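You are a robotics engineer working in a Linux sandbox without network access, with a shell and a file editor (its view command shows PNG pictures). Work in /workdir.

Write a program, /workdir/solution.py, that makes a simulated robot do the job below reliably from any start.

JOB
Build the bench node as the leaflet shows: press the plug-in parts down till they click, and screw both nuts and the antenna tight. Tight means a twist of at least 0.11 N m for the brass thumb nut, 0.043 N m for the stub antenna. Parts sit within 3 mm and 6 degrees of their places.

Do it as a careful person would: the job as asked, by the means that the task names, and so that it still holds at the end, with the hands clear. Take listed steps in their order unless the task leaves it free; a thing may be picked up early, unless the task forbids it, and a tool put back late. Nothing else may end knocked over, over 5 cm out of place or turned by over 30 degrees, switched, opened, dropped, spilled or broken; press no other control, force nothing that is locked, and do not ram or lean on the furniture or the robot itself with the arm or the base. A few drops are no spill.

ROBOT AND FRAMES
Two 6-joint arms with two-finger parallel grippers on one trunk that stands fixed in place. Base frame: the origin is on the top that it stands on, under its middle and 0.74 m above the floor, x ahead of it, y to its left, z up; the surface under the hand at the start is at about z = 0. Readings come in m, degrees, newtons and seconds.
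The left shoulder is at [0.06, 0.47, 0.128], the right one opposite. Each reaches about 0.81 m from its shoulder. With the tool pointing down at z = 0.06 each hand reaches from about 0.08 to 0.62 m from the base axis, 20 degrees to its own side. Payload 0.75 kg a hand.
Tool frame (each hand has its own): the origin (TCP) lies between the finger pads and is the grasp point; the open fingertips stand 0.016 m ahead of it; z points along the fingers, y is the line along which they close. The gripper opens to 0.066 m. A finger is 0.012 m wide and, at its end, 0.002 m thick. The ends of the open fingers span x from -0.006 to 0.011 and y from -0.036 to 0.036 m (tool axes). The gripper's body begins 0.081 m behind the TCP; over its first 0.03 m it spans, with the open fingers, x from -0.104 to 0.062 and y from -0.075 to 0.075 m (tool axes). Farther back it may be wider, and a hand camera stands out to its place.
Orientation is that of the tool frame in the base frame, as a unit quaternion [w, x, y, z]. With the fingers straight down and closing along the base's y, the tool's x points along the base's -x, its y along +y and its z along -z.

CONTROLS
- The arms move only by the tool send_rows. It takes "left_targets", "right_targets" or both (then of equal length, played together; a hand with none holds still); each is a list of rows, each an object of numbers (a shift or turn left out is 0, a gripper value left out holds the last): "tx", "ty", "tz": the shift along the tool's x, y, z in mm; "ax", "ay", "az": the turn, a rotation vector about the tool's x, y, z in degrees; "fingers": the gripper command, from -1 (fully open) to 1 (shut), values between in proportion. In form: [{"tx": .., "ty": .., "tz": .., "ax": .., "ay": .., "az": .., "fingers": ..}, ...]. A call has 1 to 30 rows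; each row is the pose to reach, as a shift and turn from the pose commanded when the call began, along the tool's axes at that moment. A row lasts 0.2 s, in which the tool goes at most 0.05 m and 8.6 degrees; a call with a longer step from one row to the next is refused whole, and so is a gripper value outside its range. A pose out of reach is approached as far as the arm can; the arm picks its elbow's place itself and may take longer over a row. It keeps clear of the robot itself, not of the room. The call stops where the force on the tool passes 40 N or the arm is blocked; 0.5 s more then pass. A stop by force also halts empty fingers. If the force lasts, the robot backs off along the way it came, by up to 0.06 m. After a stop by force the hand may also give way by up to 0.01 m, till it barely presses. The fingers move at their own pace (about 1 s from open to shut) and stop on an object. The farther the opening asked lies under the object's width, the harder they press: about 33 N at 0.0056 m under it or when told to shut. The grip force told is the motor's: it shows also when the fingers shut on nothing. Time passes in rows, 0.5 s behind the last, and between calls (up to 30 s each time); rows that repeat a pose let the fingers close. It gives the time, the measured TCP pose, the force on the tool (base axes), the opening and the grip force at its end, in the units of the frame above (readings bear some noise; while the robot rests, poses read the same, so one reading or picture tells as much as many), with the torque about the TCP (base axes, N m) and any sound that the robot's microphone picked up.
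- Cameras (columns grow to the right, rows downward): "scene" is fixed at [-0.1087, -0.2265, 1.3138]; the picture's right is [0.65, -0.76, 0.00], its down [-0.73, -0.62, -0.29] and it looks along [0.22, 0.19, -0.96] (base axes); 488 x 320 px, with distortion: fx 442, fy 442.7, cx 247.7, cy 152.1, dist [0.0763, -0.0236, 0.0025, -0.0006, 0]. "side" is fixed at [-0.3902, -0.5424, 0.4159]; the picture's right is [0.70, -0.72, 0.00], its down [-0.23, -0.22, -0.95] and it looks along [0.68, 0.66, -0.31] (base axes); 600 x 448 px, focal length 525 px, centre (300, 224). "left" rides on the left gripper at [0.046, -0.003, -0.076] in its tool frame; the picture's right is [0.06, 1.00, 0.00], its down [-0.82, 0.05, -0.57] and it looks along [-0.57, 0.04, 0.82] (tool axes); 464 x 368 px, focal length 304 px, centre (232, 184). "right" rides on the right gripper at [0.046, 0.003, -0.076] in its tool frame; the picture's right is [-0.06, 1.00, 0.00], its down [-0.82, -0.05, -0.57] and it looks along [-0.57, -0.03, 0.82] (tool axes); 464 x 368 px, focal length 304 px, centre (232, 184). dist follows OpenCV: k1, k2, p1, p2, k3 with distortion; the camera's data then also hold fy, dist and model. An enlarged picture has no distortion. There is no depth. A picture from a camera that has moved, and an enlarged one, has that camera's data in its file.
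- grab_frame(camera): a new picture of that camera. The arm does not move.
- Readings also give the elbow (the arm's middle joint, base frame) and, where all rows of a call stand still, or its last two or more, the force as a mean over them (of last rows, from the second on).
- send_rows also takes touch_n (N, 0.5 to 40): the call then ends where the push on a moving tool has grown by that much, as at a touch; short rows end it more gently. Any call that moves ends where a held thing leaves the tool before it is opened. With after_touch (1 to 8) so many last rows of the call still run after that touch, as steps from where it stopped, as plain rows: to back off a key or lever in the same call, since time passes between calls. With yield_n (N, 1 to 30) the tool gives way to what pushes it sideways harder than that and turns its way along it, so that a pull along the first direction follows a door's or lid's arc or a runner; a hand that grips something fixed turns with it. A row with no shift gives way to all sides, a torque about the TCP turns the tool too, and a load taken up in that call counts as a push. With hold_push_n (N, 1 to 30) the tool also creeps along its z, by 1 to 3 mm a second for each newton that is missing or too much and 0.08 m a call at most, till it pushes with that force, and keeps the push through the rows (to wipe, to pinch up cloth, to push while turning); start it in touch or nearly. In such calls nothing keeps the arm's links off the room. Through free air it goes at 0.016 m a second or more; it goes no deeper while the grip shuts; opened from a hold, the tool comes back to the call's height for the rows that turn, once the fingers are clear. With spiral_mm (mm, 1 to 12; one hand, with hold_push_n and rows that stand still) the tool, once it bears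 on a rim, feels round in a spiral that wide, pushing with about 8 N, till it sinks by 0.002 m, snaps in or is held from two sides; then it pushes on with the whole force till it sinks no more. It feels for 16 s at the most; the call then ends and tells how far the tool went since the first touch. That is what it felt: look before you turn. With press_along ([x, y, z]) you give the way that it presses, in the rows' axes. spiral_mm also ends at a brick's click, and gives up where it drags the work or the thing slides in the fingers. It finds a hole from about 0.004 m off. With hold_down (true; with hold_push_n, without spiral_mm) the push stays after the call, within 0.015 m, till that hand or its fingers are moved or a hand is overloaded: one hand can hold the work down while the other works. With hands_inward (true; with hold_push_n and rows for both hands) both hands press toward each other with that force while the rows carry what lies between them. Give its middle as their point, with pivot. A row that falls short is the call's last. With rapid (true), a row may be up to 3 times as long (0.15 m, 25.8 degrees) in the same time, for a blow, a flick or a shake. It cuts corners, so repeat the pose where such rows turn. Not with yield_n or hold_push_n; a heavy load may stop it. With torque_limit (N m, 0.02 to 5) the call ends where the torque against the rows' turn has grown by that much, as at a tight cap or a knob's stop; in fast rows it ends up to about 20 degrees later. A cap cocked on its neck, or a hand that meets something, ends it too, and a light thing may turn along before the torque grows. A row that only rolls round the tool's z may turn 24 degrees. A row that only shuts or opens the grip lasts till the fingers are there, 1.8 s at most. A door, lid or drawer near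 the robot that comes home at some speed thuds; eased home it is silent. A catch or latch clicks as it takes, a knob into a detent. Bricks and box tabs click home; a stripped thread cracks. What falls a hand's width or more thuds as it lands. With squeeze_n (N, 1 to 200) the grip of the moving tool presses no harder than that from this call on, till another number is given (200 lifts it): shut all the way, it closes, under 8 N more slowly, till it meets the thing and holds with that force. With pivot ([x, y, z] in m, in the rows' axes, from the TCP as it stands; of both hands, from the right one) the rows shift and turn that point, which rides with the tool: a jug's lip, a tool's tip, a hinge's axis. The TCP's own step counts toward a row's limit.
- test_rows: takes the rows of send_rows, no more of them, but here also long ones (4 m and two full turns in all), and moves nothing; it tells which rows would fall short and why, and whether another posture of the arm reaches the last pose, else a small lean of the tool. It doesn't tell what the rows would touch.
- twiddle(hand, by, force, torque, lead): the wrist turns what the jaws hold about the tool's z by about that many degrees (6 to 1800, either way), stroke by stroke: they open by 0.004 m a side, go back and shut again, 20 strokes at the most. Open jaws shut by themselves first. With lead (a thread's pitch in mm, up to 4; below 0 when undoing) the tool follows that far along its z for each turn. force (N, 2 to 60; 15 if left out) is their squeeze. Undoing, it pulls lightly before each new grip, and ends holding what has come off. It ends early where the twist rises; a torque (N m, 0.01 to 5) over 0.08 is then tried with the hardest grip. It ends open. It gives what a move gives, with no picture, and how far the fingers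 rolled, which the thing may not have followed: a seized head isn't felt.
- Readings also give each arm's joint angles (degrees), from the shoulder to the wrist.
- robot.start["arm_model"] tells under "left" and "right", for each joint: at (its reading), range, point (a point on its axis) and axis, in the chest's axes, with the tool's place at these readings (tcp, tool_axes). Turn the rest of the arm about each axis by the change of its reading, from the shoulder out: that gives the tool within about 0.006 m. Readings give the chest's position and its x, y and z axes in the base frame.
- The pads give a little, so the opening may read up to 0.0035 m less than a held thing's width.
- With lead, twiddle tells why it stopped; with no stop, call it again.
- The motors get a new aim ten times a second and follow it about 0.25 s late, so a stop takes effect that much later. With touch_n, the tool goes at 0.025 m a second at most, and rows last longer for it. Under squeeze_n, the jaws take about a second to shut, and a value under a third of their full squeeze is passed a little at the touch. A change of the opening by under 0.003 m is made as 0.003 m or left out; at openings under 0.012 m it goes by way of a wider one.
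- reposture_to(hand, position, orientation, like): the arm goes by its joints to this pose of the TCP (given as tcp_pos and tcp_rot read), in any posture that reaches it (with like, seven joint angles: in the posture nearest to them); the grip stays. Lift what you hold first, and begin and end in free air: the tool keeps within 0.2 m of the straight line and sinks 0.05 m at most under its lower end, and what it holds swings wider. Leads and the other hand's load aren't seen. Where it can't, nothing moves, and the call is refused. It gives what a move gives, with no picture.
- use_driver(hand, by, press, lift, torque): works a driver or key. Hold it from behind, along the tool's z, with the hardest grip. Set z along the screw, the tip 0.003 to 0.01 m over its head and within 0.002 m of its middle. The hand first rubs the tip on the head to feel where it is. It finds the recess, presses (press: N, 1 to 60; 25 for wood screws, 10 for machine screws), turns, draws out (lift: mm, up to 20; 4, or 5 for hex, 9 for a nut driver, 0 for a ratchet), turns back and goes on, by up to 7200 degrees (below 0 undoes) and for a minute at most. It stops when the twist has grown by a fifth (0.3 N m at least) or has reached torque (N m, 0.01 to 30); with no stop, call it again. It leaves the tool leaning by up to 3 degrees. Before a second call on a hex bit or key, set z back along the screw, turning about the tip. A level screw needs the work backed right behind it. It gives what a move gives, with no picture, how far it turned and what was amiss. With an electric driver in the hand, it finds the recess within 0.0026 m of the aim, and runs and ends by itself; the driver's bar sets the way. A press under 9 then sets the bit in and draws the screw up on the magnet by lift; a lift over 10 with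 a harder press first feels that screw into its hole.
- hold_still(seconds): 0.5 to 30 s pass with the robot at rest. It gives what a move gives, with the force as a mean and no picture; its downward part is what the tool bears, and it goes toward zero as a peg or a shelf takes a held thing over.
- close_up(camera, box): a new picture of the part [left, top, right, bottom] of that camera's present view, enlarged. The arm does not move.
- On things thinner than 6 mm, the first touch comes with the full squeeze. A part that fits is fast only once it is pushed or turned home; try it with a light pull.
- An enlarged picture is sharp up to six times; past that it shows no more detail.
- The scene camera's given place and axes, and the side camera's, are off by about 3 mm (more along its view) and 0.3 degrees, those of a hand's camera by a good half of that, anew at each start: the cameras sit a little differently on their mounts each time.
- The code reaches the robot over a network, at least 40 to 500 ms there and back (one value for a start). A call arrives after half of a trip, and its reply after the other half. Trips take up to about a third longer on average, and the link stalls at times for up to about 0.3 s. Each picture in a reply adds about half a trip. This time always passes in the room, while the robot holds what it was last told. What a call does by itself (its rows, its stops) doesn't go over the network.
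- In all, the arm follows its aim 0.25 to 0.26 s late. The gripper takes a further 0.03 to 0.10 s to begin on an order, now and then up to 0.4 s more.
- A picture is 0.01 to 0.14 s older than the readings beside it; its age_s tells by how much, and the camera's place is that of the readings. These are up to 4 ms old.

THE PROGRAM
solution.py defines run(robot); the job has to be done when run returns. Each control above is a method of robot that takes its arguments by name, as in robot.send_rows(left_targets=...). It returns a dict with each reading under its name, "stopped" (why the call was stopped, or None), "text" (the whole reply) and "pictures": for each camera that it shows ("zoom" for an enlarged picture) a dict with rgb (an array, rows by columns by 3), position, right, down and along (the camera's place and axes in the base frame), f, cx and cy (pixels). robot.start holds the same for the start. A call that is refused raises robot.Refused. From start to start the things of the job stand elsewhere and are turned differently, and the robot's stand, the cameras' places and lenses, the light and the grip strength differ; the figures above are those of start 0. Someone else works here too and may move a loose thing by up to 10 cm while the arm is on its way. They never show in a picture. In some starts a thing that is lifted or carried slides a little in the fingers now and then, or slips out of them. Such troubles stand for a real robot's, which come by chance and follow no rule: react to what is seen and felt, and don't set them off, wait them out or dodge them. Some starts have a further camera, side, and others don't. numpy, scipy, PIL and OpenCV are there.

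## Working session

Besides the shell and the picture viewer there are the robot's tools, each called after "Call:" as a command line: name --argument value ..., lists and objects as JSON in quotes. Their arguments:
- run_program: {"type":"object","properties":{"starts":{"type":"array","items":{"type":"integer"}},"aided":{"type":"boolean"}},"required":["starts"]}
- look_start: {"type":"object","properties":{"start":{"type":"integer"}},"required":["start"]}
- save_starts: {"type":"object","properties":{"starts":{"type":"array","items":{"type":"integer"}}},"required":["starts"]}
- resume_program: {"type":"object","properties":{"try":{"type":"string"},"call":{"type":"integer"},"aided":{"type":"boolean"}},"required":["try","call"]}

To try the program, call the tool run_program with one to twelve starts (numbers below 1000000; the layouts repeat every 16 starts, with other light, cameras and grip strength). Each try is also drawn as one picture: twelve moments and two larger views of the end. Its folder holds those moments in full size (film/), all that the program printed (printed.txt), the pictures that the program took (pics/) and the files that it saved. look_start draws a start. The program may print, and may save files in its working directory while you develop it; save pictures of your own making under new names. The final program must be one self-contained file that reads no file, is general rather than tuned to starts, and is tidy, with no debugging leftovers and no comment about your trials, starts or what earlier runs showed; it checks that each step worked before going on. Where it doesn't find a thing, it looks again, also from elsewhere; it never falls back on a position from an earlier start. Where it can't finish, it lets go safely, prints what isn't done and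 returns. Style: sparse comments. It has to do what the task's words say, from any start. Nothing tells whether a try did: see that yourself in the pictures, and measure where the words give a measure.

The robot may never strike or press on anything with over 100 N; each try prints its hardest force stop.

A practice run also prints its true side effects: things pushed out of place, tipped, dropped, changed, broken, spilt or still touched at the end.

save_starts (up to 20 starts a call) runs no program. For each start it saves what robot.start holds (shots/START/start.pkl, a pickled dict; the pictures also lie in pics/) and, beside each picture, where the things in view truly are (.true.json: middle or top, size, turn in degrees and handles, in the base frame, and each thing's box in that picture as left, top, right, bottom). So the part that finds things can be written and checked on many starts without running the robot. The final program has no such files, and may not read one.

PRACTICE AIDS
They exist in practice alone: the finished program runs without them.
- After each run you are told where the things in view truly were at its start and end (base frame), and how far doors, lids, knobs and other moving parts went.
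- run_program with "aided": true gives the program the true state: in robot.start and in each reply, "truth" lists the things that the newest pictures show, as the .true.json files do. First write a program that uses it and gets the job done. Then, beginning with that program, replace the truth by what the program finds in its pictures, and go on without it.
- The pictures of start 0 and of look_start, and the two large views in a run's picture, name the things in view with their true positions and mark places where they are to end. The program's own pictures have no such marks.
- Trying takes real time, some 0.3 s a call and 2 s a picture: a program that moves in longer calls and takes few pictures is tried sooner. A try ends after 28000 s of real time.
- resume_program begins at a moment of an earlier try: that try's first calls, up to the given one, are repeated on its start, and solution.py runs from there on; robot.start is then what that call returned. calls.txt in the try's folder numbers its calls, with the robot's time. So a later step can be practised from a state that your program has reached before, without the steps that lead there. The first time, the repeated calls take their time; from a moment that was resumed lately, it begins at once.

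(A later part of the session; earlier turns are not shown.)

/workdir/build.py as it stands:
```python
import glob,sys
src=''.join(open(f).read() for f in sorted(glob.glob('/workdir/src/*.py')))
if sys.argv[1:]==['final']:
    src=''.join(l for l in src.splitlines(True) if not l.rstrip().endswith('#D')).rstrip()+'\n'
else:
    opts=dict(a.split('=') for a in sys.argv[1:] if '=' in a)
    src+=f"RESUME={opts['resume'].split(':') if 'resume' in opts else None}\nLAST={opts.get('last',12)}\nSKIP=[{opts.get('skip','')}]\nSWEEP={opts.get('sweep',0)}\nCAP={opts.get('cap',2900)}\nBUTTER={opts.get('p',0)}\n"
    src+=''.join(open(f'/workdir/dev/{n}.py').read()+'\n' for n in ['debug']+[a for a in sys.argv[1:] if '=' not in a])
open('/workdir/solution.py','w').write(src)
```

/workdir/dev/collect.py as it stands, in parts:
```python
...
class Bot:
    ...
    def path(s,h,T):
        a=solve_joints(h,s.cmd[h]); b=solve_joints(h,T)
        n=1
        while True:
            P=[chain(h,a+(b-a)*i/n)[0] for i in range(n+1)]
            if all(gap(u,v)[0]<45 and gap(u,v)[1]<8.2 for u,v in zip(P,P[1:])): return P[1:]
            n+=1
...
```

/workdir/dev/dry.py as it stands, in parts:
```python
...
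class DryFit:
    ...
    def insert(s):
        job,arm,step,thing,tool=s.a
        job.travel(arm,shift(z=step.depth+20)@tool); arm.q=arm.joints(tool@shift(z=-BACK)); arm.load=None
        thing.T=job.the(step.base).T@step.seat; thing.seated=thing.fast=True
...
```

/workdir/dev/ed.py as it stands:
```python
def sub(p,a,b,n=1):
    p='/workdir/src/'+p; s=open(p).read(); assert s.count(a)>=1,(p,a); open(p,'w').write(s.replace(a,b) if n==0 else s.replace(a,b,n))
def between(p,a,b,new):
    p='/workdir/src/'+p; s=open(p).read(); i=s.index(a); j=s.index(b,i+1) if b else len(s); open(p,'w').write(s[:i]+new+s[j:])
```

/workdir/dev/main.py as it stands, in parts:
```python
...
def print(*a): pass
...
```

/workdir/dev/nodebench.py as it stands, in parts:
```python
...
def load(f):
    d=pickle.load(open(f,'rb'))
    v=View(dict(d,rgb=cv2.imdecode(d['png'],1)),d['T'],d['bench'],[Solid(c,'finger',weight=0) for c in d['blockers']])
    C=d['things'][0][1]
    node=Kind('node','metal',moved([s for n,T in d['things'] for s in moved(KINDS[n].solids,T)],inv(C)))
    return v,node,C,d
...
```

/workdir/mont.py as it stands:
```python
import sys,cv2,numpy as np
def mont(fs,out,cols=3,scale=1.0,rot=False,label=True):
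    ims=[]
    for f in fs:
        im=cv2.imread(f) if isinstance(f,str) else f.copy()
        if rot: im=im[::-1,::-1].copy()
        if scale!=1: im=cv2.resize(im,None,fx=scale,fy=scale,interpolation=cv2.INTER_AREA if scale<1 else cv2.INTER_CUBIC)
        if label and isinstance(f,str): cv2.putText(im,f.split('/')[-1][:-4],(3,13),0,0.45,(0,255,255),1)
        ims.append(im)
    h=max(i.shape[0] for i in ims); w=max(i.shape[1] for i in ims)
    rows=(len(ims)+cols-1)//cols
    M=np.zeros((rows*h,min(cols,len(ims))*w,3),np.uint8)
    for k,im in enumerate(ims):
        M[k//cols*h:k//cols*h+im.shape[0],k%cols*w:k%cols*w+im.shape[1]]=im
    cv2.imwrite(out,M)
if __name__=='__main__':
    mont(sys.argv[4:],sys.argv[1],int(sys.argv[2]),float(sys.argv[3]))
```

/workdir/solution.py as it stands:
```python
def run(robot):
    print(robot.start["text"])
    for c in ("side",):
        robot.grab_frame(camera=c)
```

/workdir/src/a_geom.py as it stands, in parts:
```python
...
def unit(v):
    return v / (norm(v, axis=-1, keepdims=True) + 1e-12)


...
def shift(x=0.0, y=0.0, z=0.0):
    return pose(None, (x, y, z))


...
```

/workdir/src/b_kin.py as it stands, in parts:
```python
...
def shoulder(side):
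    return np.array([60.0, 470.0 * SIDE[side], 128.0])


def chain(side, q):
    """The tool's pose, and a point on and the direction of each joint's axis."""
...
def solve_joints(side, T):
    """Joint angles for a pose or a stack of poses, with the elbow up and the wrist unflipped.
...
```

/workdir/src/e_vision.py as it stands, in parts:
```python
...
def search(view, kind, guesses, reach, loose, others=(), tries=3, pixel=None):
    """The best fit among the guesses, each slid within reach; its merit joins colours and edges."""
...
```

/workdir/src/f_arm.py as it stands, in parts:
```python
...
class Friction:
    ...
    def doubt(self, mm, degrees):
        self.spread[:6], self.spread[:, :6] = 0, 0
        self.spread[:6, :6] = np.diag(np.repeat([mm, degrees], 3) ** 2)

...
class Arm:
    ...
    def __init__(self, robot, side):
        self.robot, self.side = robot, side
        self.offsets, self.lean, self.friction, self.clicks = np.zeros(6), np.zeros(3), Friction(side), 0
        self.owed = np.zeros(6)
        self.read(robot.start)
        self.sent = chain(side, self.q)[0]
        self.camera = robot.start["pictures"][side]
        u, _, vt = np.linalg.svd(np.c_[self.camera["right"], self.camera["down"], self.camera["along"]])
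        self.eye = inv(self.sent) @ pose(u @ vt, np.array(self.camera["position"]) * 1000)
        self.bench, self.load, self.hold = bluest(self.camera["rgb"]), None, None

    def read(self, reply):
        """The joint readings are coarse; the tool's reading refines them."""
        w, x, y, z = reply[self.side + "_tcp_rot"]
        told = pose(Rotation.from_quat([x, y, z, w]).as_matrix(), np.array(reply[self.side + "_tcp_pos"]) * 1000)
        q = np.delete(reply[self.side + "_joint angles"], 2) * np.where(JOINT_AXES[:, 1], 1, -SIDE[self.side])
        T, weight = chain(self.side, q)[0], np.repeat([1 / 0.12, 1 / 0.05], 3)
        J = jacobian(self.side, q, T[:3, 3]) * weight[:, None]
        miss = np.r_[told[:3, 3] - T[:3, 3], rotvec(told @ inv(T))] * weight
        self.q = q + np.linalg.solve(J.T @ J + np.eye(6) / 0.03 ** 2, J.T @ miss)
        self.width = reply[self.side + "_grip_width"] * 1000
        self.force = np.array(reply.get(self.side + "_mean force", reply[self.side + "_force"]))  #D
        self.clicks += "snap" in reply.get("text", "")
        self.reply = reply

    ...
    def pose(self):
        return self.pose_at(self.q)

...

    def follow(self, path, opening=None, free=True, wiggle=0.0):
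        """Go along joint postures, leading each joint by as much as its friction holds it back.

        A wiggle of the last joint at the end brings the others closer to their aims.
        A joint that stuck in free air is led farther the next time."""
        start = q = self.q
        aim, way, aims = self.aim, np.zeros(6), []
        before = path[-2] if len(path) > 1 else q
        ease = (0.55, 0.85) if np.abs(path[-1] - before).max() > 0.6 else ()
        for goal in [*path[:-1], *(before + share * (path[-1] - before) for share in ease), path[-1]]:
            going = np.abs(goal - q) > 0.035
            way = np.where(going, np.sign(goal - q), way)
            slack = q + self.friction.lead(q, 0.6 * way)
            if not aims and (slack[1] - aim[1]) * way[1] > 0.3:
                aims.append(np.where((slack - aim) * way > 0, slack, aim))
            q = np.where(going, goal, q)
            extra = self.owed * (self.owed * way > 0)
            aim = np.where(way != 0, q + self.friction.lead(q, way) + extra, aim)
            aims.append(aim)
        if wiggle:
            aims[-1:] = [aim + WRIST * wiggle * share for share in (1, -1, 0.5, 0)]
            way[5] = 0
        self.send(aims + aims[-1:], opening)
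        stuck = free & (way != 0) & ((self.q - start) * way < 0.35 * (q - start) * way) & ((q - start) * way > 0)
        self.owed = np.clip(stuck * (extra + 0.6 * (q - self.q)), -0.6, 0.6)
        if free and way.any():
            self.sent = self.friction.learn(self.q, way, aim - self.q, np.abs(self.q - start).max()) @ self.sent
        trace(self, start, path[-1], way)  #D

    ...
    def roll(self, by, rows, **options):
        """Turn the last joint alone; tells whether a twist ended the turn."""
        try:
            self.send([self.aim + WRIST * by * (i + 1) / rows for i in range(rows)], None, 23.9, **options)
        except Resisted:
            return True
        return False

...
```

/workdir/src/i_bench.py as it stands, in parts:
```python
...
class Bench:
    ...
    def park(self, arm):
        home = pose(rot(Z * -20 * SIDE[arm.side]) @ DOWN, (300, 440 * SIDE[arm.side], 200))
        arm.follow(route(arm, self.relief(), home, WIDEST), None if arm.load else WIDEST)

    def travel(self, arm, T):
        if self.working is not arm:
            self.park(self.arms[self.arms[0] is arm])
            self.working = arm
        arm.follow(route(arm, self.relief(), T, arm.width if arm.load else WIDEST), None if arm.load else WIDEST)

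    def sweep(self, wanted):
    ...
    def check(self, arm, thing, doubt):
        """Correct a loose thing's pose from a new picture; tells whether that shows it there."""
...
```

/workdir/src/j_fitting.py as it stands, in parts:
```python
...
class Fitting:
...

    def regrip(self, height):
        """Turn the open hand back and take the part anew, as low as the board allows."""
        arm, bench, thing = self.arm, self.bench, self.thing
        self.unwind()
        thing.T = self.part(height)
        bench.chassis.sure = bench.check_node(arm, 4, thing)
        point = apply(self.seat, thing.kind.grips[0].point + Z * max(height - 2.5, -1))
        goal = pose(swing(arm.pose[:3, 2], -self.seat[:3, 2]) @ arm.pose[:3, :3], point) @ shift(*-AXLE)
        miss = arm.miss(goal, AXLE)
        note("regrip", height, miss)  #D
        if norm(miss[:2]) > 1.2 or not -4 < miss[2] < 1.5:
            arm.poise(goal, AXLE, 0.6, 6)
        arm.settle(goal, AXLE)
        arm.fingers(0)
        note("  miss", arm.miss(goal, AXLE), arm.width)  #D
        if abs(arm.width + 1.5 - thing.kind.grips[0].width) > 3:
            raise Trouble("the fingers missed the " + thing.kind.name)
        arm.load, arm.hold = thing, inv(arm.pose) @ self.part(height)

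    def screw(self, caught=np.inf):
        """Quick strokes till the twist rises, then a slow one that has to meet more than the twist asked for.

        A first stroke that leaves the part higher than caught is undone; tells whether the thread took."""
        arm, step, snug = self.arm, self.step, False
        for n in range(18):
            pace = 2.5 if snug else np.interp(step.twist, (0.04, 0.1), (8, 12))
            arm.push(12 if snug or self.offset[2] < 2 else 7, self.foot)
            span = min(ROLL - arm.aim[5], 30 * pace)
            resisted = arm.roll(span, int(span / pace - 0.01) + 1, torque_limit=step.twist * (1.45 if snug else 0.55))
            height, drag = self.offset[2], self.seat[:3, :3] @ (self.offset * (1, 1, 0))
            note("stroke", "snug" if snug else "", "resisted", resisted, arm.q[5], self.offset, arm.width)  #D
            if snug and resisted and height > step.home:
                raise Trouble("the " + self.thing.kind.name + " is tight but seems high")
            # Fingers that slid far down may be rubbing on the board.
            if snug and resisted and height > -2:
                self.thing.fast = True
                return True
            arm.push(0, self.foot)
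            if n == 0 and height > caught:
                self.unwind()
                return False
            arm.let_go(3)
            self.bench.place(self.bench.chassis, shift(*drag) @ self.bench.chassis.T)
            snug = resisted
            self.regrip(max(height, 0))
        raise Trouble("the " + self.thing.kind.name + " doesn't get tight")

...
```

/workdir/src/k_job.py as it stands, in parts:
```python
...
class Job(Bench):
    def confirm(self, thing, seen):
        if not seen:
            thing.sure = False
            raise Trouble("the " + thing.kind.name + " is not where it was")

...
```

Call:
resume_program --try "034_start79" --call 2

```text
start 79: the program ran to its end; ended at 10 s after 1 calls; force stops 0; side effects: none; picture: runs/036_start79/film.png
truly, at the start (base frame, m): node chassis middle [0.151, -0.099, 0.021], turned 176.0 degrees; computer board middle [0.246, 0.098, 0.031], turned -75.0 degrees; controller board middle [0.361, 0.206, 0.008], turned 54.0 degrees; nylon spacer middle [0.353, -0.072, 0.01], turned -124.0 degrees; nylon spacer middle [0.252, -0.097, 0.01], turned -17.0 degrees; chip cooler middle [0.233, 0.26, 0.008], turned -17.0 degrees; brass thumb nut middle [0.213, -0.205, 0.008], turned -104.0 degrees; brass thumb nut middle [0.412, -0.038, 0.008], turned -122.0 degrees; four-pole plug middle [0.267, -0.4, 0.006], turned 0.0 degrees; three-pole plug middle [0.269, -0.189, 0.006], turned 30.0 degrees; radio module middle [0.439, -0.175, 0.01], turned 173.0 degrees; clip-in fan middle [0.167, -0.279, 0.01], turned -165.0 degrees; stub antenna middle [0.34, -0.285, 0.033], turned 96.0 degrees; board rest middle [0.335, 0.08, 0.011], turned -90.0 degrees; board rest middle [0.245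, 0.103, 0.011], turned -75.0 degrees; peg block middle [0.332, -0.207, 0.008], turned -84.0 degrees
truly, at the end (base frame, m): node chassis middle [0.151, -0.099, 0.021], turned 176.0 degrees; computer board middle [0.246, 0.098, 0.031], turned -75.0 degrees; controller board middle [0.361, 0.206, 0.008], turned 54.0 degrees; nylon spacer middle [0.353, -0.072, 0.01], turned -124.0 degrees; nylon spacer middle [0.252, -0.097, 0.01], turned -17.0 degrees; chip cooler middle [0.233, 0.26, 0.008], turned -17.0 degrees; brass thumb nut middle [0.213, -0.205, 0.008], turned -104.0 degrees; brass thumb nut middle [0.412, -0.038, 0.008], turned -122.0 degrees; four-pole plug middle [0.267, -0.4, 0.006], turned 0.0 degrees; three-pole plug middle [0.269, -0.189, 0.006], turned 30.0 degrees; radio module middle [0.439, -0.175, 0.01], turned 173.0 degrees; clip-in fan middle [0.167, -0.279, 0.01], turned -165.0 degrees; stub antenna middle [0.34, -0.285, 0.033], turned 96.0 degrees; scrap tray middle [0.271, -0.515, 0.014], turned -90.0 degrees; long thumb nut middle [0.191, -0.656, 0.057], turned -90.0 degrees; fail bin middle [0.625, 0.24, 0.05], turned -89.0 degrees
time: 9.0
left_tcp_pos: [0.555, 0.3701, 0.2746]
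left_tcp_rot: [0.026, 0.162, 0.986, -0.018]
left_force: [-4.0, 1.3, -3.0]
left_wrist_torque: [-0.02, 0.14, -0.03]
left_grip_width: 0.0659
left_gripper_force: 0.1
left_joint angles: [10.6, 48.8, 0.0, 1.1, 2.5, 127.1, -6.5]
left_elbow: [0.3199, 0.421, 0.2811]
right_tcp_pos: [0.2996, -0.44, 0.2039]
right_tcp_rot: [0.007, -0.173, 0.985, -0.001]
right_force: [-0.4, -0.8, -0.1]
right_wrist_torque: [0.01, 0.06, 0.01]
right_grip_width: 0.0659
right_gripper_force: 0.1
right_joint angles: [7.2, -22.6, 0.0, 117.3, -0.1, 84.5, -12.8]
right_elbow: [0.0002, -0.4779, 0.4281]
left joints allow a turn about the tool's z of: [0.0, 0.0]
chest position: [0.0001, 0.0001, 0.1281]
chest axes: [[1.0, 0.0, 0.0], [0.0, 1.0, 0.0], [0.0, 0.0, 1.0]]
stops so far: 1
stopped in row 24 (left hand): the arm was blocked; the commanded pose is now the measured one
```

```bash
cd /workdir && python3 - <<'E'
exec(open('/workdir/dev/ed.py').read())
sub('f_arm.py','''    def follow(self, path''','''    def flex(self):
        """Bend an elbow that is about straight by the joints, since rows could bend it the wrong way."""
        if self.q[2] < 20:
            T = chain(self.side, self.q)[0]
            T = shift(*unit((shoulder(self.side) - T[:3, 3]) * (1, 1, 0)) * 60) @ T
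            like = np.insert(solve_joints(self.side, T) * self.senses, 2, 0)
            self.read(self.robot.reposture_to(hand=self.side, position=(T[:3, 3] / 1000).tolist(), like=like.tolist(),
                                              orientation=np.roll(Rotation.from_matrix(T[:3, :3]).as_quat(), 1).tolist()))
            self.sent = T
            self.friction.doubt(4, 0.5)

    def follow(self, path''')
sub('f_arm.py','q = np.delete(reply[self.side + "_joint angles"], 2) * np.where(JOINT_AXES[:, 1], 1, -SIDE[self.side])','q = np.delete(reply[self.side + "_joint angles"], 2) * self.senses')
sub('f_arm.py','        self.owed = np.zeros(6)\n','        self.owed, self.senses = np.zeros(6), np.where(JOINT_AXES[:, 1], 1, -SIDE[side])\n')
sub('i_bench.py','''        home = pose(rot(Z * -20''','''        arm.flex()
        home = pose(rot(Z * -20''')
sub('i_bench.py','''            self.working = arm
''','''            self.working = arm
        arm.flex()
''')
E
sed -n '/def park/,/def sweep/p' src/i_bench.py; cat dev/debug.py | head -80; cat dev/main.py
```

```text
    def park(self, arm):
        arm.flex()
        home = pose(rot(Z * -20 * SIDE[arm.side]) @ DOWN, (300, 440 * SIDE[arm.side], 200))
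        arm.follow(route(arm, self.relief(), home, WIDEST), None if arm.load else WIDEST)

    def travel(self, arm, T):
        if self.working is not arm:
            self.park(self.arms[self.arms[0] is arm])
            self.working = arm
        arm.flex()
        arm.follow(route(arm, self.relief(), T, arm.width if arm.load else WIDEST), None if arm.load else WIDEST)

    def sweep(self, wanted):
import pickle,time,re,os,traceback,resource
class Enough(BaseException): pass
np.set_printoptions(precision=2,suppress=True,linewidth=250)
_LOG=open('log.txt','w'); _N=[0]; _S={'calls':0,'time':0,'truth':{}}
os.makedirs('dbg',exist_ok=True)
def note(*a):
    _LOG.write(f"[{_S['calls']} {_S['time']:.0f}s c{time.process_time():.0f}] "+' '.join(f'{x:.2f}' if isinstance(x,(float,np.floating)) else str(x) for x in a)+'\n'); _LOG.flush()
def sounds(text):
    return ' | '.join(l for l in text.split('\n') if not re.match(r'(time|left_|right_|chest|(left|right) joints allow|stops so far)',l))
def _save(im,tag):
    _N[0]+=1; cv2.imwrite(f'dbg/{_N[0]:03d}_{tag}.jpg',im,[cv2.IMWRITE_JPEG_QUALITY,88]); return _N[0]
def show(view,kind,found,tag,others=(),before=None,axes=None):
    im=np.ascontiguousarray(view.rgb[...,::-1]).astype(np.uint8)
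    for u in view.edges(kind.solids,found.T,others,5)[1]: cv2.circle(im,(int(u[0]*16),int(u[1]*16)),10,(255,0,255),-1,cv2.LINE_AA,4)
    cv2.putText(im,f'{found.support:.2f} {found.score:.2f}',(3,360),0,.5,(0,255,255))
    n=_save(im,tag); extra=()
    if before is not None:
        A=np.eye(3) if axes is None else axes[:3,:3].T
        extra=('d',A@(apply(found.T,kind.middle)-apply(before,kind.middle)),A@rotvec(found.T@inv(before)))
    note(f'#{n}',tag,kind.name,'sup',found.support,'len',int(found.length),*extra)
def snapshot(arm,tag):
    _save(np.ascontiguousarray(arm.snap((100,30,364,240))[0]['rgb'][...,::-1]),tag)
class Proxy:
    def __init__(s,r): s.r=r; s.start=r.start; s.Refused=r.Refused; s.keep(r.start)
    def keep(s,r):
        _S['time']=r.get('time',_S['time'])
        for t in r.get('truth',[]) or []: _S['truth'][(t['name'],tuple(t['centre']))]=t
    def __getattr__(s,n):
        def f(**k):
            if _S['time']>CAP: raise Enough()
            r=getattr(s.r,n)(**k); _S['calls']+=1; s.keep(r)
            if n not in('close_up','grab_frame','test_rows') and sounds(r['text']).strip(): note('  reply',n,sounds(r['text']))
            return r
        return f
ALLKINDS=[k for k in list(globals().values()) if isinstance(k,Kind)]
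class _P(pickle.Pickler):
    def persistent_id(s,o):
        if isinstance(o,Kind): return o.name
        if isinstance(o,Proxy): return 'robot'
        if isinstance(o,type) and o.__name__ in('Job','Arm','Thing','Friction'): return 'class '+o.__name__
def checkpoint(job,tag):
    job.arms[0].robot.hold_still(seconds=0.5)
    g=job.ground; job.ground=cv2.imencode('.png',np.clip(g,0,65535).astype(np.uint16))[1]
    with open(f'state_{tag}.pkl','wb') as f: _P(f).dump((job,_S['calls']))
def restore(robot,path):
    px=Proxy(robot)
    class U(pickle.Unpickler):
        def persistent_load(s,i):
            return px if i=='robot' else globals()[i[6:]] if i.startswith('class ') else next(k for k in ALLKINDS if k.name==i)
    job,_S['calls']=U(open(path,'rb')).load(); job.ground=cv2.imdecode(job.ground,-1).astype(np.float32); return job
_TR=open('trace.txt','w')
def trace(arm,start,goal,way):
    _TR.write(f"{_S['calls']} {arm.side[0]} q {arm.q.round()} d {goal-start} way {np.round(way).astype(int)} err {arm.q-goal} mm {(arm.pose@shift(*PAD)-arm.pose_at(goal)@shift(*PAD))[:3,3]} st {arm.friction.state[6:]}\n"); _TR.flush()
os.makedirs('nodes',exist_ok=True)
def keep_node(job,v):
    with open(f'nodes/{_N[0]+1:03d}.pkl','wb') as f: pickle.dump(dict(png=cv2.imencode('.png',v.rgb.astype(np.uint8))[1],f=v.f,cx=v.centre[0]+.5,cy=v.centre[1]+.5,T=v.T,bench=v.bench,blockers=[b.corners for b in v.blockers],things=[(t.kind.name,t.T) for t in job.things if t.seated]),f)
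def show_ground(job):
    h=job.relief().heights; im=np.dstack([np.clip(job.ground*4,0,255),np.clip(h*5,0,255)*(h>job.ground),np.clip(h*5,0,255)*(h>job.ground)]).astype(np.uint8)
    _save(im[100:700,200:1300][::-1,::-1].copy(),'ground')
def print(*a): pass
def run(robot):
    try:
        if RESUME: job=restore(robot,f'/workdir/runs/{RESUME[0]}/state_{RESUME[1]}.pkl'); first=int(RESUME[1])
        else:
            job=Job(Proxy(robot)); first=0
            if not job.persist(job.prepare,3): raise Trouble('no start')
        for n,step in list(enumerate(STEPS))[first:LAST]:
            if n in SKIP: continue
            checkpoint(job,n); note('=====',step.kind.name)
            if not job.fit(step):
                note('GAVE UP',step.kind.name)
                if not (BUTTER and (n>4 or n==1)): break
        else: note('ALL DONE')
        job.persist(job.retire,4)
    except Enough: note('GAVE UP time')
    except Exception: note('CRASH',traceback.format_exc())
```

```bash
cd /workdir && P=runs/034_start74/pics; python3 - <<'E'
import glob,json,os
fs=sorted(glob.glob('/workdir/runs/034_start74/pics/*_zoom.json'),key=lambda f:int(os.path.basename(f).split('_')[0]))
for f in fs:
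    n=int(os.path.basename(f).split('_')[0])
    if 330<n<860:
        j=json.load(open(f)); print(n,[round(v*1000) for v in j['position']],round(j['f']),end=' | ')
E
```

```text
332 [394, -37, 123] 460 | 334 [406, -30, 99] 431 | 343 [412, -28, 125] 331 | 346 [380, -273, 147] 336 | 348 [380, -272, 132] 336 | 351 [380, -272, 122] 335 | 362 [378, -262, 163] 555 | 364 [265, -179, 187] 969 | 366 [162, -135, 142] 940 | 368 [162, -136, 114] 1278 | 376 [161, -141, 138] 1067 | 379 [463, -368, 168] 1068 | 380 [463, -368, 168] 472 | 383 [473, -372, 145] 1067 | 384 [473, -372, 145] 444 | 392 [474, -372, 135] 1061 | 393 [474, -372, 135] 431 | 400 [477, -354, 135] 458 | 414 [475, -353, 134] 461 | 426 [475, -354, 134] 460 | 434 [475, -354, 133] 460 | 445 [472, -354, 129] 463 | 454 [472, -356, 131] 465 | 461 [473, -355, 132] 464 | 473 [470, -354, 129] 466 | 483 [470, -353, 129] 466 | 494 [470, -352, 128] 465 | 504 [471, -355, 129] 472 | 514 [471, -353, 128] 469 | 525 [470, -354, 128] 469 | 535 [470, -353, 129] 467 | 547 [471, -354, 129] 466 | 560 [471, -354, 130] 468 | 570 [470, -354, 129] 467 | 585 [467, -353, 128] 465 | 599 [373, -265, 310] 450 | 601 [471, -375, 177] 469 | 602 [471, -375, 177] 482 | 603 [471, -375, 177] 1323 | 607 [474, -356, 137] 470 | 617 [471, -355, 131] 469 | 625 [306, 171, 178] 939 | 629 [272, 267, 144] 943 | 631 [272, 266, 114] 1253 | 638 [274, 269, 134] 1052 | 640 [226, -34, 130] 1054 | 647 [224, -38, 135] 1097 | 650 [219, -23, 142] 941 | 652 [220, -22, 114] 1272 | 659 [221, -20, 136] 1050 | 661 [446, -313, 172] 1059 | 662 [446, -313, 172] 421 | 665 [454, -319, 143] 1055 | 666 [454, -319, 143] 397 | 670 [454, -319, 135] 1054 | 671 [454, -319, 135] 387 | 677 [456, -295, 134] 371 | 685 [455, -295, 128] 361 | 692 [454, -297, 127] 358 | 700 [454, -297, 126] 364 |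 715 [445, -294, 131] 370 | 725 [447, -296, 130] 368 | 736 [447, -296, 131] 372 | 745 [445, -297, 129] 365 | 758 [527, -161, 179] 915 | 760 [490, -193, 141] 864 | 762 [488, -195, 111] 1112 | 770 [487, -194, 132] 917 | 772 [238, -159, 132] 924 | 779 [234, -155, 139] 1005 | 782 [240, -70, 132] 851 | 784 [241, -90, 113] 1149 | 789 [242, -102, 139] 972 | 793 [236, -25, 70] 973 | 801 [237, 14, 58] 1028 | 804 [238, -164, 146] 1043 | 806 [237, -163, 119] 1449 | 815 [237, -163, 143] 1186 | 817 [389, -316, 170] 1191 | 818 [389, -316, 170] 402 | 821 [394, -323, 152] 1195 | 822 [394, -323, 152] 401 | 829 [393, -325, 143] 1188 | 830 [393, -325, 143] 367 | 843 [113, -54, 197] 878 | 845 [171, -123, 195] 880 | 847 [128, -59, 147] 897 | 849 [126, -55, 120] 1171 | 858 [125, -56, 141] 963 | 
```

```bash
cd /workdir && P=runs/034_start74/pics; python3 mont.py /tmp/a.jpg 6 0.45 $(for n in 346 348 351 362 380 384 393 400 414 426 434 445 454 461 473 483 494 504 514 525 535 547 560 570 585 599 601 603 607 617; do echo $P/${n}_zoom.png; done); awk '{printf "%s:%s:%s ", $1,$2,substr($4,1,1)}' runs/034_start74/calls.txt | tr ' ' '\n' | sed -n 335,600p | tr '\n' ' '
```

```text
335:597.8:s 336:597.9:c 337:604.5:s 338:606.1:s 339:606.1:c 340:606.3:c 341:608.7:s 342:610.5:s 343:610.5:c 344:610.6:c 345:613.0:s 346:614.6:s 347:616.1:s 348:617.7:s 349:619.3:s 350:620.9:s 351:622.9:s 352:622.9:c 353:623.1:c 354:625.1:s 355:635.5:s 356:637.3:s 357:638.3:s 358:642.1:s 359:642.1:c 360:645.5:s 361:647.1:s 362:648.7:s 363:650.4:s 364:652.0:s 365:653.8:s 366:654.8:s 367:656.6:s 368:664.1:s 369:665.9:s 370:666.9:s 371:670.8:s 372:670.9:c 373:673.7:s 374:675.3:s 375:677.0:s 376:678.6:s 377:680.2:s 378:681.2:s 379:683.0:s 380:692.4:s 381:694.1:s 382:695.1:s 383:698.9:s 384:699.0:c 385:700.6:s 386:702.4:s 387:710.8:s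 388:712.6:s 389:713.5:s 390:717.3:s 391:717.4:c 392:720.8:s 393:722.3:s 394:724.2:s 395:725.8:s 396:726.8:s 397:728.6:s 398:736.7:s 399:738.4:s 400:739.4:s 401:743.2:s 402:743.3:c 403:746.1:s 404:747.1:s 405:748.9:s 406:755.6:s 407:757.4:s 408:758.4:s 409:762.1:s 410:762.2:c 411:764.1:s 412:765.9:s 413:771.1:s 414:772.9:s 415:773.9:s 416:776.2:s 417:776.4:c 418:779.3:s 419:781.5:s 420:783.1:s 421:784.7:s 422:785.6:s 423:787.4:s 424:791.5:s 425:793.3:s 426:794.3:s 427:795.5:s 428:795.5:c 429:798.6:s 430:800.8:s 431:802.6:s 432:803.6:s 433:805.4:s 434:810.0:s 435:811.8:s 436:812.7:s 437:813.9:s 438:814.0:c 439:817.1:s 440:818.9:s 441:820.5:s 442:821.5:s 443:823.2:s 444:831.2:s 445:833.0:s 446:834.0:s 447:835.6:s 448:835.6:c 449:838.6:s 450:840.4:s 451:842.2:s 452:843.2:s 453:845.0:s 454:849.5:s 455:851.3:s 456:852.3:s 457:853.5:s 458:853.5:c 459:856.7:s 460:858.9:s 461:860.5:s 462:861.4:s 463:863.2:s 464:867.8:s 465:869.5:s 466:870.5:s 467:871.7:s 468:871.8:c 469:874.8:s 470:876.5:s 471:878.3:s 472:879.3:s 473:881.1:s 474:885.5:s 475:887.2:s 476:888.5:s 477:889.7:s 478:889.8:c 479:892.9:s 480:894.7:s 481:896.3:s 482:897.3:s 483:899.0:s 484:902.8:s 485:904.5:s 486:905.5:s 487:906.7:s 488:906.8:c 489:909.8:s 490:911.6:s 491:913.4:s 492:915.0:s 493:915.9:s 494:917.7:s 495:921.9:s 496:923.6:s 497:924.6:s 498:925.8:s 499:925.9:c 500:929.0:s 501:930.8:s 502:932.3:s 503:933.9:s 504:935.5:s 505:937.1:s 506:938.0:s 507:939.8:s 508:944.1:s 509:945.9:s 510:946.8:s 511:948.0:s 512:948.1:c 513:951.2:s 514:953.1:s 515:954.9:s 516:955.9:s 517:957.6:s 518:962.0:s 519:963.8:s 520:964.8:s 521:965.9:s 522:966.0:c 523:969.1:s 524:971.3:s 525:972.9:s 526:974.6:s 527:976.6:s 528:978.6:s 529:980.4:s 530:981.4:s 531:983.1:s 532:987.8:s 533:989.5:s 534:990.8:s 535:992.0:s 536:992.1:c 537:995.1:s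 538:996.9:s 539:998.9:s 540:1000.8:s 541:1002.4:s 542:1004.6:s 543:1006.6:s 544:1007.5:s 545:1008.3:s 546:1009.6:s 547:1010.6:s 548:1013.2:s 549:1015.6:s 550:1015.7:c 551:1019.9:s 552:1020.0:c 553:1021.1:c 554:1022.2:c 555:1025.0:s 556:1026.2:s 557:1026.3:c 558:1029.6:s 559:1031.6:s 560:1033.3:s 561:1034.3:s 562:1036.1:s 563:1037.0:s 564:1038.8:s 565:1039.9:s 566:1040.9:s 567:1041.0:c 568:1043.0:s 569:1044.7:s 570:1048.8:s 571:1049.9:s 572:1052.5:s 573:1053.9:s 574:1059.7:s 575:1059.8:c 576:1069.2:s 577:1072.3:s 578:1075.5:s 579:1075.6:c 580:1077.6:s 581:1077.7:c 582:1079.6:s 583:1081.2:s 584:1083.0:s 585:1084.2:s 586:1086.7:s 587:1086.8:c 588:1091.9:s 589:1091.9:c 590:1093.8:s 591:1095.8:s 592:1097.6:s 593:1098.6:s 594:1101.2:s 595:1102.5:s 596:1102.6:c 597:1107.5:s 598:1111.7:s 599:1111.7:c 600:1113.7:s 
```

View /tmp/a.jpg

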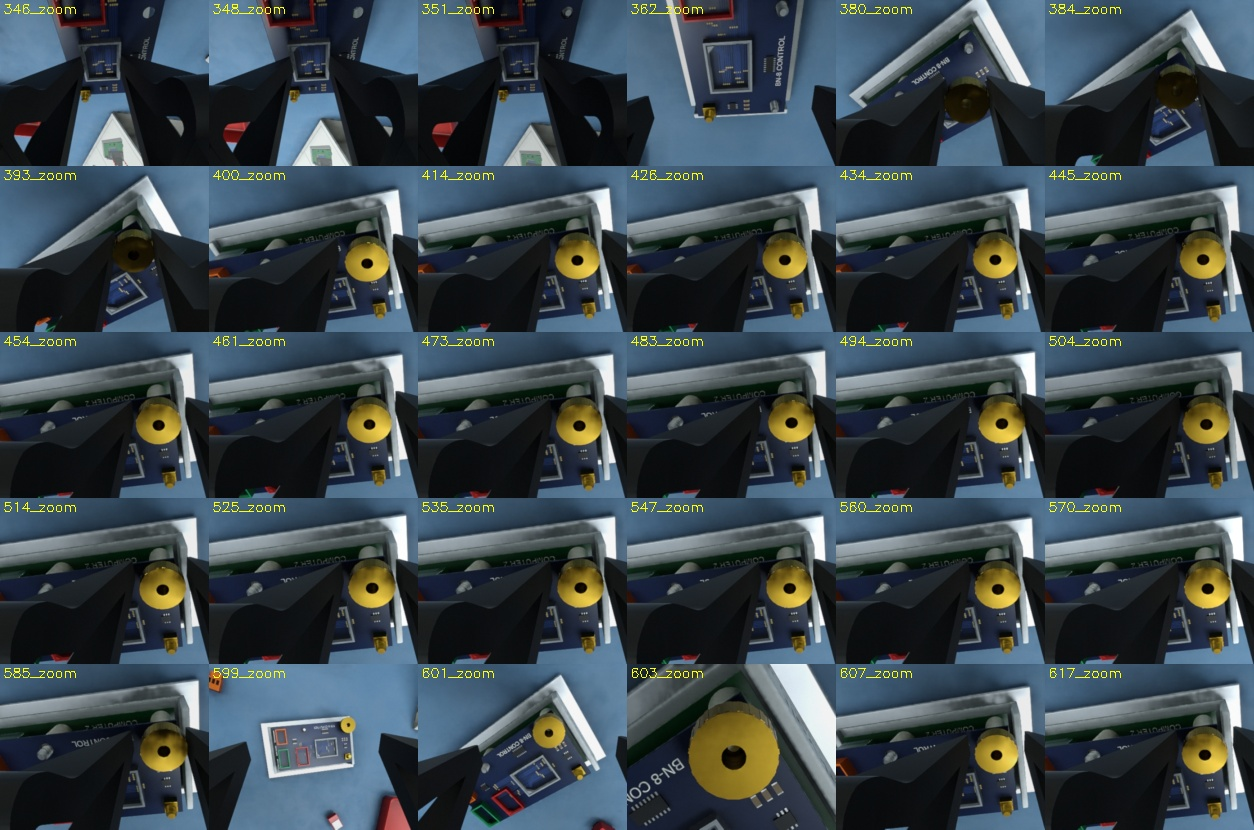

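```bash
cd /workdir && python3 - <<'E'
import glob,os,subprocess
def L(run,a,b):
    fs=sorted(glob.glob(f'/workdir/runs/{run}/pics/*_zoom.png'),key=lambda f:int(os.path.basename(f).split('_')[0]))
    return [f for f in fs if a<=int(os.path.basename(f).split('_')[0])<=b]
A=L('034_start74',120,262); B=L('034_start78',130,260); print(len(A),len(B))
subprocess.run(['python3','mont.py','/tmp/a.jpg','8','0.35']+A); subprocess.run(['python3','mont.py','/tmp/b.jpg','8','0.35']+B)
E
```

```text
42 30
```

View /tmp/a.jpg

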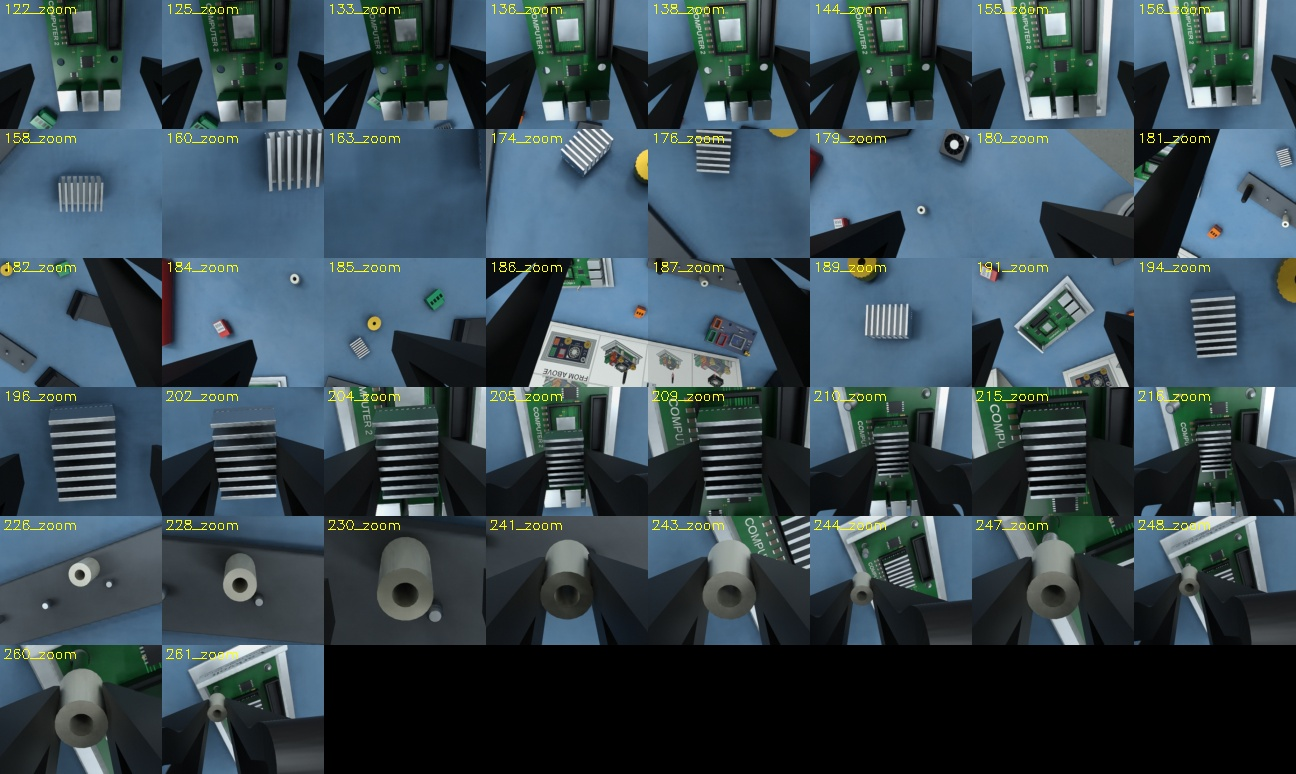

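View /tmp/b.jpg

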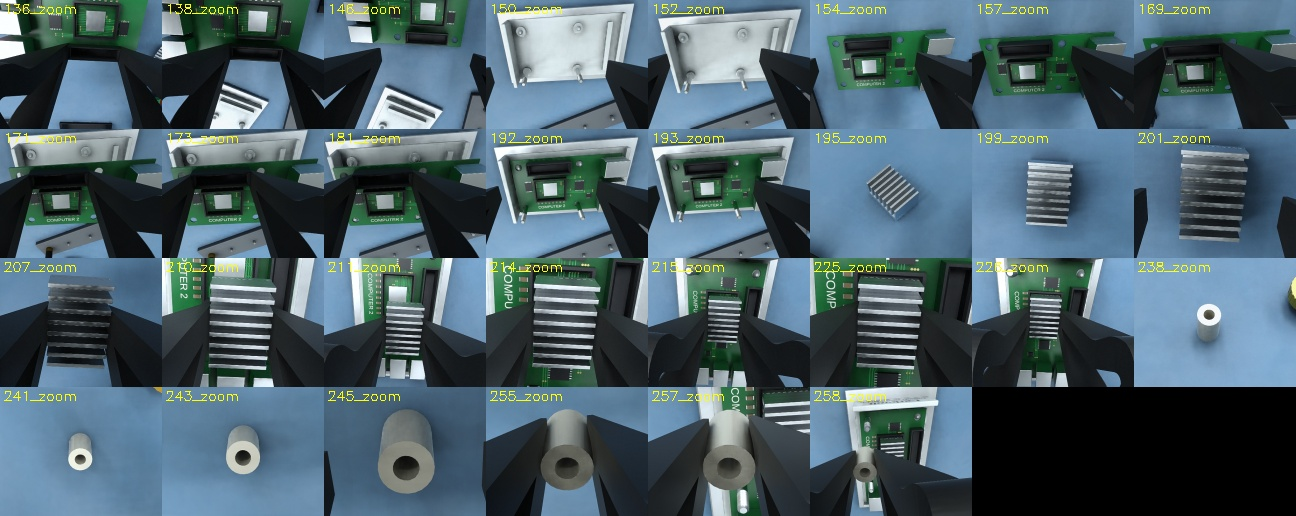

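```bash
cd /workdir && python3 - <<'E'
import glob,re,collections,numpy as np
first=collections.defaultdict(list); second=collections.defaultdict(list)
for f in sorted(glob.glob('runs/02[6-9]_*/log.txt')+glob.glob('runs/030_*/log.txt')):
    L=open(f).read().split('\n')
    for i,l in enumerate(L):
        if ' plan ' in l:
            cs=[]; ok=False
            for m in L[i+1:i+14]:
                g=re.search(r'#\d+ check (.*) sup ([\d.]+) len (\d+)',m)
                if g: cs.append((g[1],float(g[2]),int(g[3]),f[5:16]))
                if 'gripped' in m: ok=True
                if 'gripped' in m or 'TROUBLE' in m: last=m; break
            if len(cs)==2:
                first[cs[0][0]].append(cs[0][1:]); second[cs[1][0]].append(cs[1][1:])
                if cs[1][1]<0.6: print(cs,last[:100])
for k in first:
    for n,d in (('1st',first),('2nd',second)):
        s=np.array([v[0] for v in d[k]]); l=np.array([v[1] for v in d[k]]); print(k,n,len(s),np.percentile(s,[0,2,10,50]).round(2),np.percentile(l,[0,2,10,50]).round())
E
sed -n '/def check(self/,/def check_node/p' src/i_bench.py; grep -n "self.check(" src/*.py
```

```text
[('four-pole plug', 0.01, 95, '026_start16'), ('four-pole plug', 0.01, 95, '026_start16')] [659 1297s c85] TROUBLE the four-pole plug is not where it was
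[('cooler', 0.01, 349, '026_start18'), ('cooler', 0.01, 327, '026_start18')] [134 288s c47] TROUBLE the cooler is not where it was
[('spacer', 0.38, 71, '026_start26'), ('spacer', 0.44, 61, '026_start26')] [220 436s c67] TROUBLE the spacer is not where it was
[('cooler', 0.06, 219, '026_start28'), ('cooler', 0.06, 183, '026_start28')] [182 349s c49] TROUBLE the cooler is not where it was
[('fan', 0.01, 204, '027_start32'), ('fan', 0.01, 204, '027_start32')] [712 1343s c78] TROUBLE the fan is not where it was
[('nut', 0.03, 94, '027_start37'), ('nut', 0.06, 60, '027_start37')] [293 538s c43] TROUBLE the nut is not where it was
[('nut', 0.01, 94, '027_start42'), ('nut', 0.01, 82, '027_start42')] [288 550s c61] TROUBLE the nut is not where it was
[('cooler', 0.03, 256, '030_start48'), ('cooler', 0.03, 258, '030_start48')] [126 276s c45] TROUBLE the cooler is not where it was
[('nut', 0.01, 92, '030_start49'), ('nut', 0.01, 92, '030_start49')] [433 846s c69] TROUBLE the nut is not where it was
[('cooler', 0.01, 397, '030_start51'), ('cooler', 0.01, 382, '030_start51')] [190 388s c66] TROUBLE the cooler is not where it was
[('cooler', 0.03, 401, '030_start58'), ('cooler', 0.03, 317, '030_start58')] [149 373s c51] TROUBLE the cooler is not where it was
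cooler 1st 83 [0.01 0.02 0.8  0.88] [219. 240. 246. 346.]
cooler 2nd 83 [0.01 0.02 0.77 0.88] [183. 238. 245. 329.]
spacer 1st 133 [0.38 0.84 0.91 0.95] [53. 55. 63. 72.]
spacer 2nd 133 [0.44 0.85 0.87 0.92] [49. 49. 63. 73.]
nut 1st 134 [0.01 0.54 0.86 0.91] [81. 86. 92. 92.]
nut 2nd 134 [0.01 0.54 0.86 0.91] [60. 79. 90. 91.]
three-pole plug 1st 121 [0.75 0.85 0.88 0.93] [ 48.  77.  81. 154.]
three-pole plug 2nd 121 [0.77 0.81 0.85 0.92] [ 57.  81.  82. 143.]
four-pole plug 1st 122 [0.01 0.75 0.8  0.87] [ 91.  94.  94. 172.]
four-pole plug 2nd 122 [0.01 0.71 0.74 0.83] [ 87.  92.  94. 175.]
radio 1st 55 [0.83 0.84 0.86 0.91] [132. 140. 143. 147.]
radio 2nd 55 [0.79 0.84 0.86 0.93] [126. 126. 126. 146.]
fan 1st 53 [0.01 0.8  0.85 0.93] [181. 183. 192. 203.]
fan 2nd 53 [0.01 0.82 0.88 0.92] [176. 177. 191. 199.]
antenna 1st 57 [0.75 0.75 0.77 0.84] [73. 73. 77. 97.]
antenna 2nd 57 [0.71 0.72 0.75 0.8 ] [ 83.  88.  94. 106.]
controller board 1st 19 [0.75 0.75 0.77 0.86] [ 758.  878. 1136. 1178.]
controller board 2nd 19 [0.77 0.78 0.81 0.85] [735. 792. 899. 930.]
chassis 1st 12 [0.78 0.78 0.78 0.81] [393. 394. 398. 480.]
chassis 2nd 12 [0.71 0.71 0.71 0.77] [254. 255. 260. 342.]
computer board 1st 2 [0.71 0.71 0.72 0.74] [824. 826. 836. 886.]
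computer board 2nd 2 [0.74 0.74 0.74 0.76] [780. 782. 788. 818.]
    def check(self, arm, thing, doubt):
        """Correct a loose thing's pose from a new picture; tells whether that shows it there."""
        view, others = arm.look(thing.hull(), doubt + 3), self.round_about(thing)
        found = locate(view, thing.kind, thing.T, doubt, ON_BENCH, others, thing.T)
        if found.support < 0.7:
            other = locate(view, thing.kind, found.T, 3, (6, 6, 4, 4, 4, 8), others, thing.T)
            found = other if other.support > found.support + 0.06 else found
        if found.support > 0.6 and found.length > 15:
            self.place(thing, found.T)
        return found.support > 0.6

    def check_node(self, arm, doubt, but=None):
src/k_job.py:12:        self.confirm(thing, self.check(arm, thing, 12))
src/k_job.py:17:        self.check(arm, thing, 2)
src/k_job.py:57:        thing.sure = self.check(arm, thing, 8)
```

```bash
cd /workdir && python3 - <<'E'
import glob,os,subprocess
def L(run,a,b):
    fs=sorted(glob.glob(f'/workdir/runs/{run}/pics/*_zoom.png'),key=lambda f:int(os.path.basename(f).split('_')[0]))
    return [f for f in fs if a<=int(os.path.basename(f).split('_')[0])<=b]
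A=L('034_start80',160,250); print(len(A))
subprocess.run(['python3','mont.py','/tmp/a.jpg','8','0.35']+A)
E
```

```text
22
```

View /tmp/a.jpg

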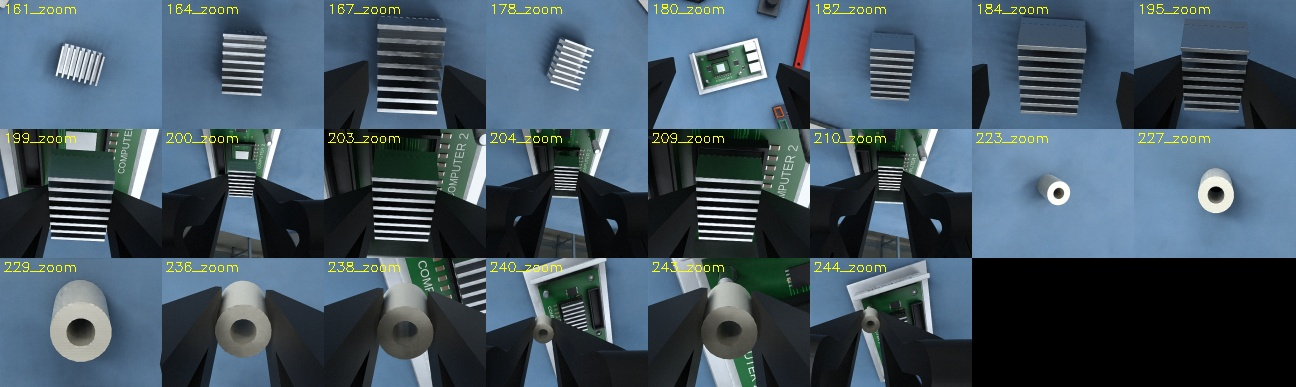

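```bash
cd /workdir && python3 - <<'E'
exec(open('/workdir/dev/ed.py').read())
sub('k_job.py','        self.check(arm, thing, 2)\n','        self.confirm(thing, self.check(arm, thing, 2))\n')
sub('j_fitting.py','def regrip(self, height):','def regrip(self, height, higher=0.0):')
sub('j_fitting.py','Z * max(height - 2.5, -1))','Z * (max(height - 2.5, -1) + higher))')
sub('j_fitting.py','arm, step, snug = self.arm, self.step, False','arm, step, snug, higher = self.arm, self.step, False, 0.0')
sub('j_fitting.py','''            # Fingers that slid far down may be rubbing on the board.
            if snug and resisted and height > -2:''','''            # Fingers that slid far down may be rubbing on the board; they grip higher the next time.
            if snug and resisted and height + higher > -2:''')
sub('j_fitting.py','''            snug = resisted
            self.regrip(max(height, 0))''','''            snug, higher = resisted, min(higher + 1.5 * (snug and resisted), 3)
            self.regrip(max(height, 0), higher)''')
E
sed -n '/def regrip/,/def tamp/p' src/j_fitting.py; grep -h "stroke" runs/030_start5*/log.txt | head -20 | cut -c1-200; python3 build.py main cap=40
```

```text
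    def regrip(self, height, higher=0.0):
        """Turn the open hand back and take the part anew, as low as the board allows."""
        arm, bench, thing = self.arm, self.bench, self.thing
        self.unwind()
        thing.T = self.part(height)
        bench.chassis.sure = bench.check_node(arm, 4, thing)
        point = apply(self.seat, thing.kind.grips[0].point + Z * (max(height - 2.5, -1) + higher))
        goal = pose(swing(arm.pose[:3, 2], -self.seat[:3, 2]) @ arm.pose[:3, :3], point) @ shift(*-AXLE)
        miss = arm.miss(goal, AXLE)
        note("regrip", height, miss)  #D
        if norm(miss[:2]) > 1.2 or not -4 < miss[2] < 1.5:
            arm.poise(goal, AXLE, 0.6, 6)
        arm.settle(goal, AXLE)
        arm.fingers(0)
        note("  miss", arm.miss(goal, AXLE), arm.width)  #D
        if abs(arm.width + 1.5 - thing.kind.grips[0].width) > 3:
            raise Trouble("the fingers missed the " + thing.kind.name)
        arm.load, arm.hold = thing, inv(arm.pose) @ self.part(height)

    def screw(self, caught=np.inf):
        """Quick strokes till the twist rises, then a slow one that has to meet more than the twist asked for.

        A first stroke that leaves the part higher than caught is undone; tells whether the thread took."""
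        arm, step, snug, higher = self.arm, self.step, False, 0.0
        for n in range(18):
            pace = 2.5 if snug else np.interp(step.twist, (0.04, 0.1), (8, 12))
            arm.push(12 if snug or self.offset[2] < 2 else 7, self.foot)
            span = min(ROLL - arm.aim[5], 30 * pace)
            resisted = arm.roll(span, int(span / pace - 0.01) + 1, torque_limit=step.twist * (1.45 if snug else 0.55))
            height, drag = self.offset[2], self.seat[:3, :3] @ (self.offset * (1, 1, 0))
            note("stroke", "snug" if snug else "", "resisted", resisted, arm.q[5], self.offset, arm.width)  #D
            if snug and resisted and height > step.home:
                raise Trouble("the " + self.thing.kind.name + " is tight but seems high")
            # Fingers that slid far down may be rubbing on the board; they grip higher the next time.
            if snug and resisted and height + higher > -2:
                self.thing.fast = True
                return True
            arm.push(0, self.foot)
            if n == 0 and height > caught:
                self.unwind()
                return False
            arm.let_go(3)
            self.bench.place(self.bench.chassis, shift(*drag) @ self.bench.chassis.T)
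            snug, higher = resisted, min(higher + 1.5 * (snug and resisted), 3)
            self.regrip(max(height, 0), higher)
        raise Trouble("the " + self.thing.kind.name + " doesn't get tight")

    def tamp(self):
[391 681s c56] stroke  resisted False 169.28 [ 1.78 -0.13  4.36] 17.50
[405 710s c56] stroke  resisted False 169.13 [ 1.33 -0.83  3.24] 18.90
[419 741s c57] stroke  resisted False 169.31 [ 1.98 -1.84  1.89] 17.50
[427 761s c57] stroke  resisted False 169.29 [ 1.76 -0.53  0.2 ] 18.50
[438 788s c58] stroke  resisted False 169.11 [ 1.57 -0.74 -1.5 ] 17.50
[448 812s c58] stroke  resisted False 169.19 [ 0.72 -0.16 -1.52] 18.90
[455 827s c59] stroke  resisted True -4.92 [ 1.01  0.42 -1.27] 17.50
[469 853s c60] stroke snug resisted True -151.78 [-0.18 -0.15 -0.37] 18.50
[522 954s c64] stroke  resisted False 168.99 [0.03 0.68 4.06] 17.50
[534 980s c64] stroke  resisted False 169.41 [ 0.43 -0.19  3.01] 18.90
[544 1002s c65] stroke  resisted False 169.03 [ 1.09 -0.5   1.91] 17.50
[552 1022s c65] stroke  resisted False 169.33 [ 0.75 -0.3  -0.02] 18.90
[559 1043s c66] stroke  resisted False 169.32 [ 0.83 -0.08 -1.48] 17.50
[571 1069s c66] stroke  resisted False 169.23 [ 0.73 -0.58 -1.48] 18.90
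[578 1085s c67] stroke  resisted True -0.39 [ 0.99  1.6  -0.73] 17.50
[590 1108s c67] stroke snug resisted True -147.39 [-0.18  0.25 -0.13] 17.80
[834 1522s c83] stroke  resisted False 91.51 [1.93 0.57 0.39] 10.10
[845 1550s c83] stroke  resisted False 76.11 [ 0.38 -0.02 -0.47] 10.10
[852 1571s c84] stroke  resisted False 75.59 [ 0.7  -0.69 -0.74] 10.50
[861 1594s c85] stroke  resisted False 75.33 [ 1.57 -0.55 -0.75] 10.50
```

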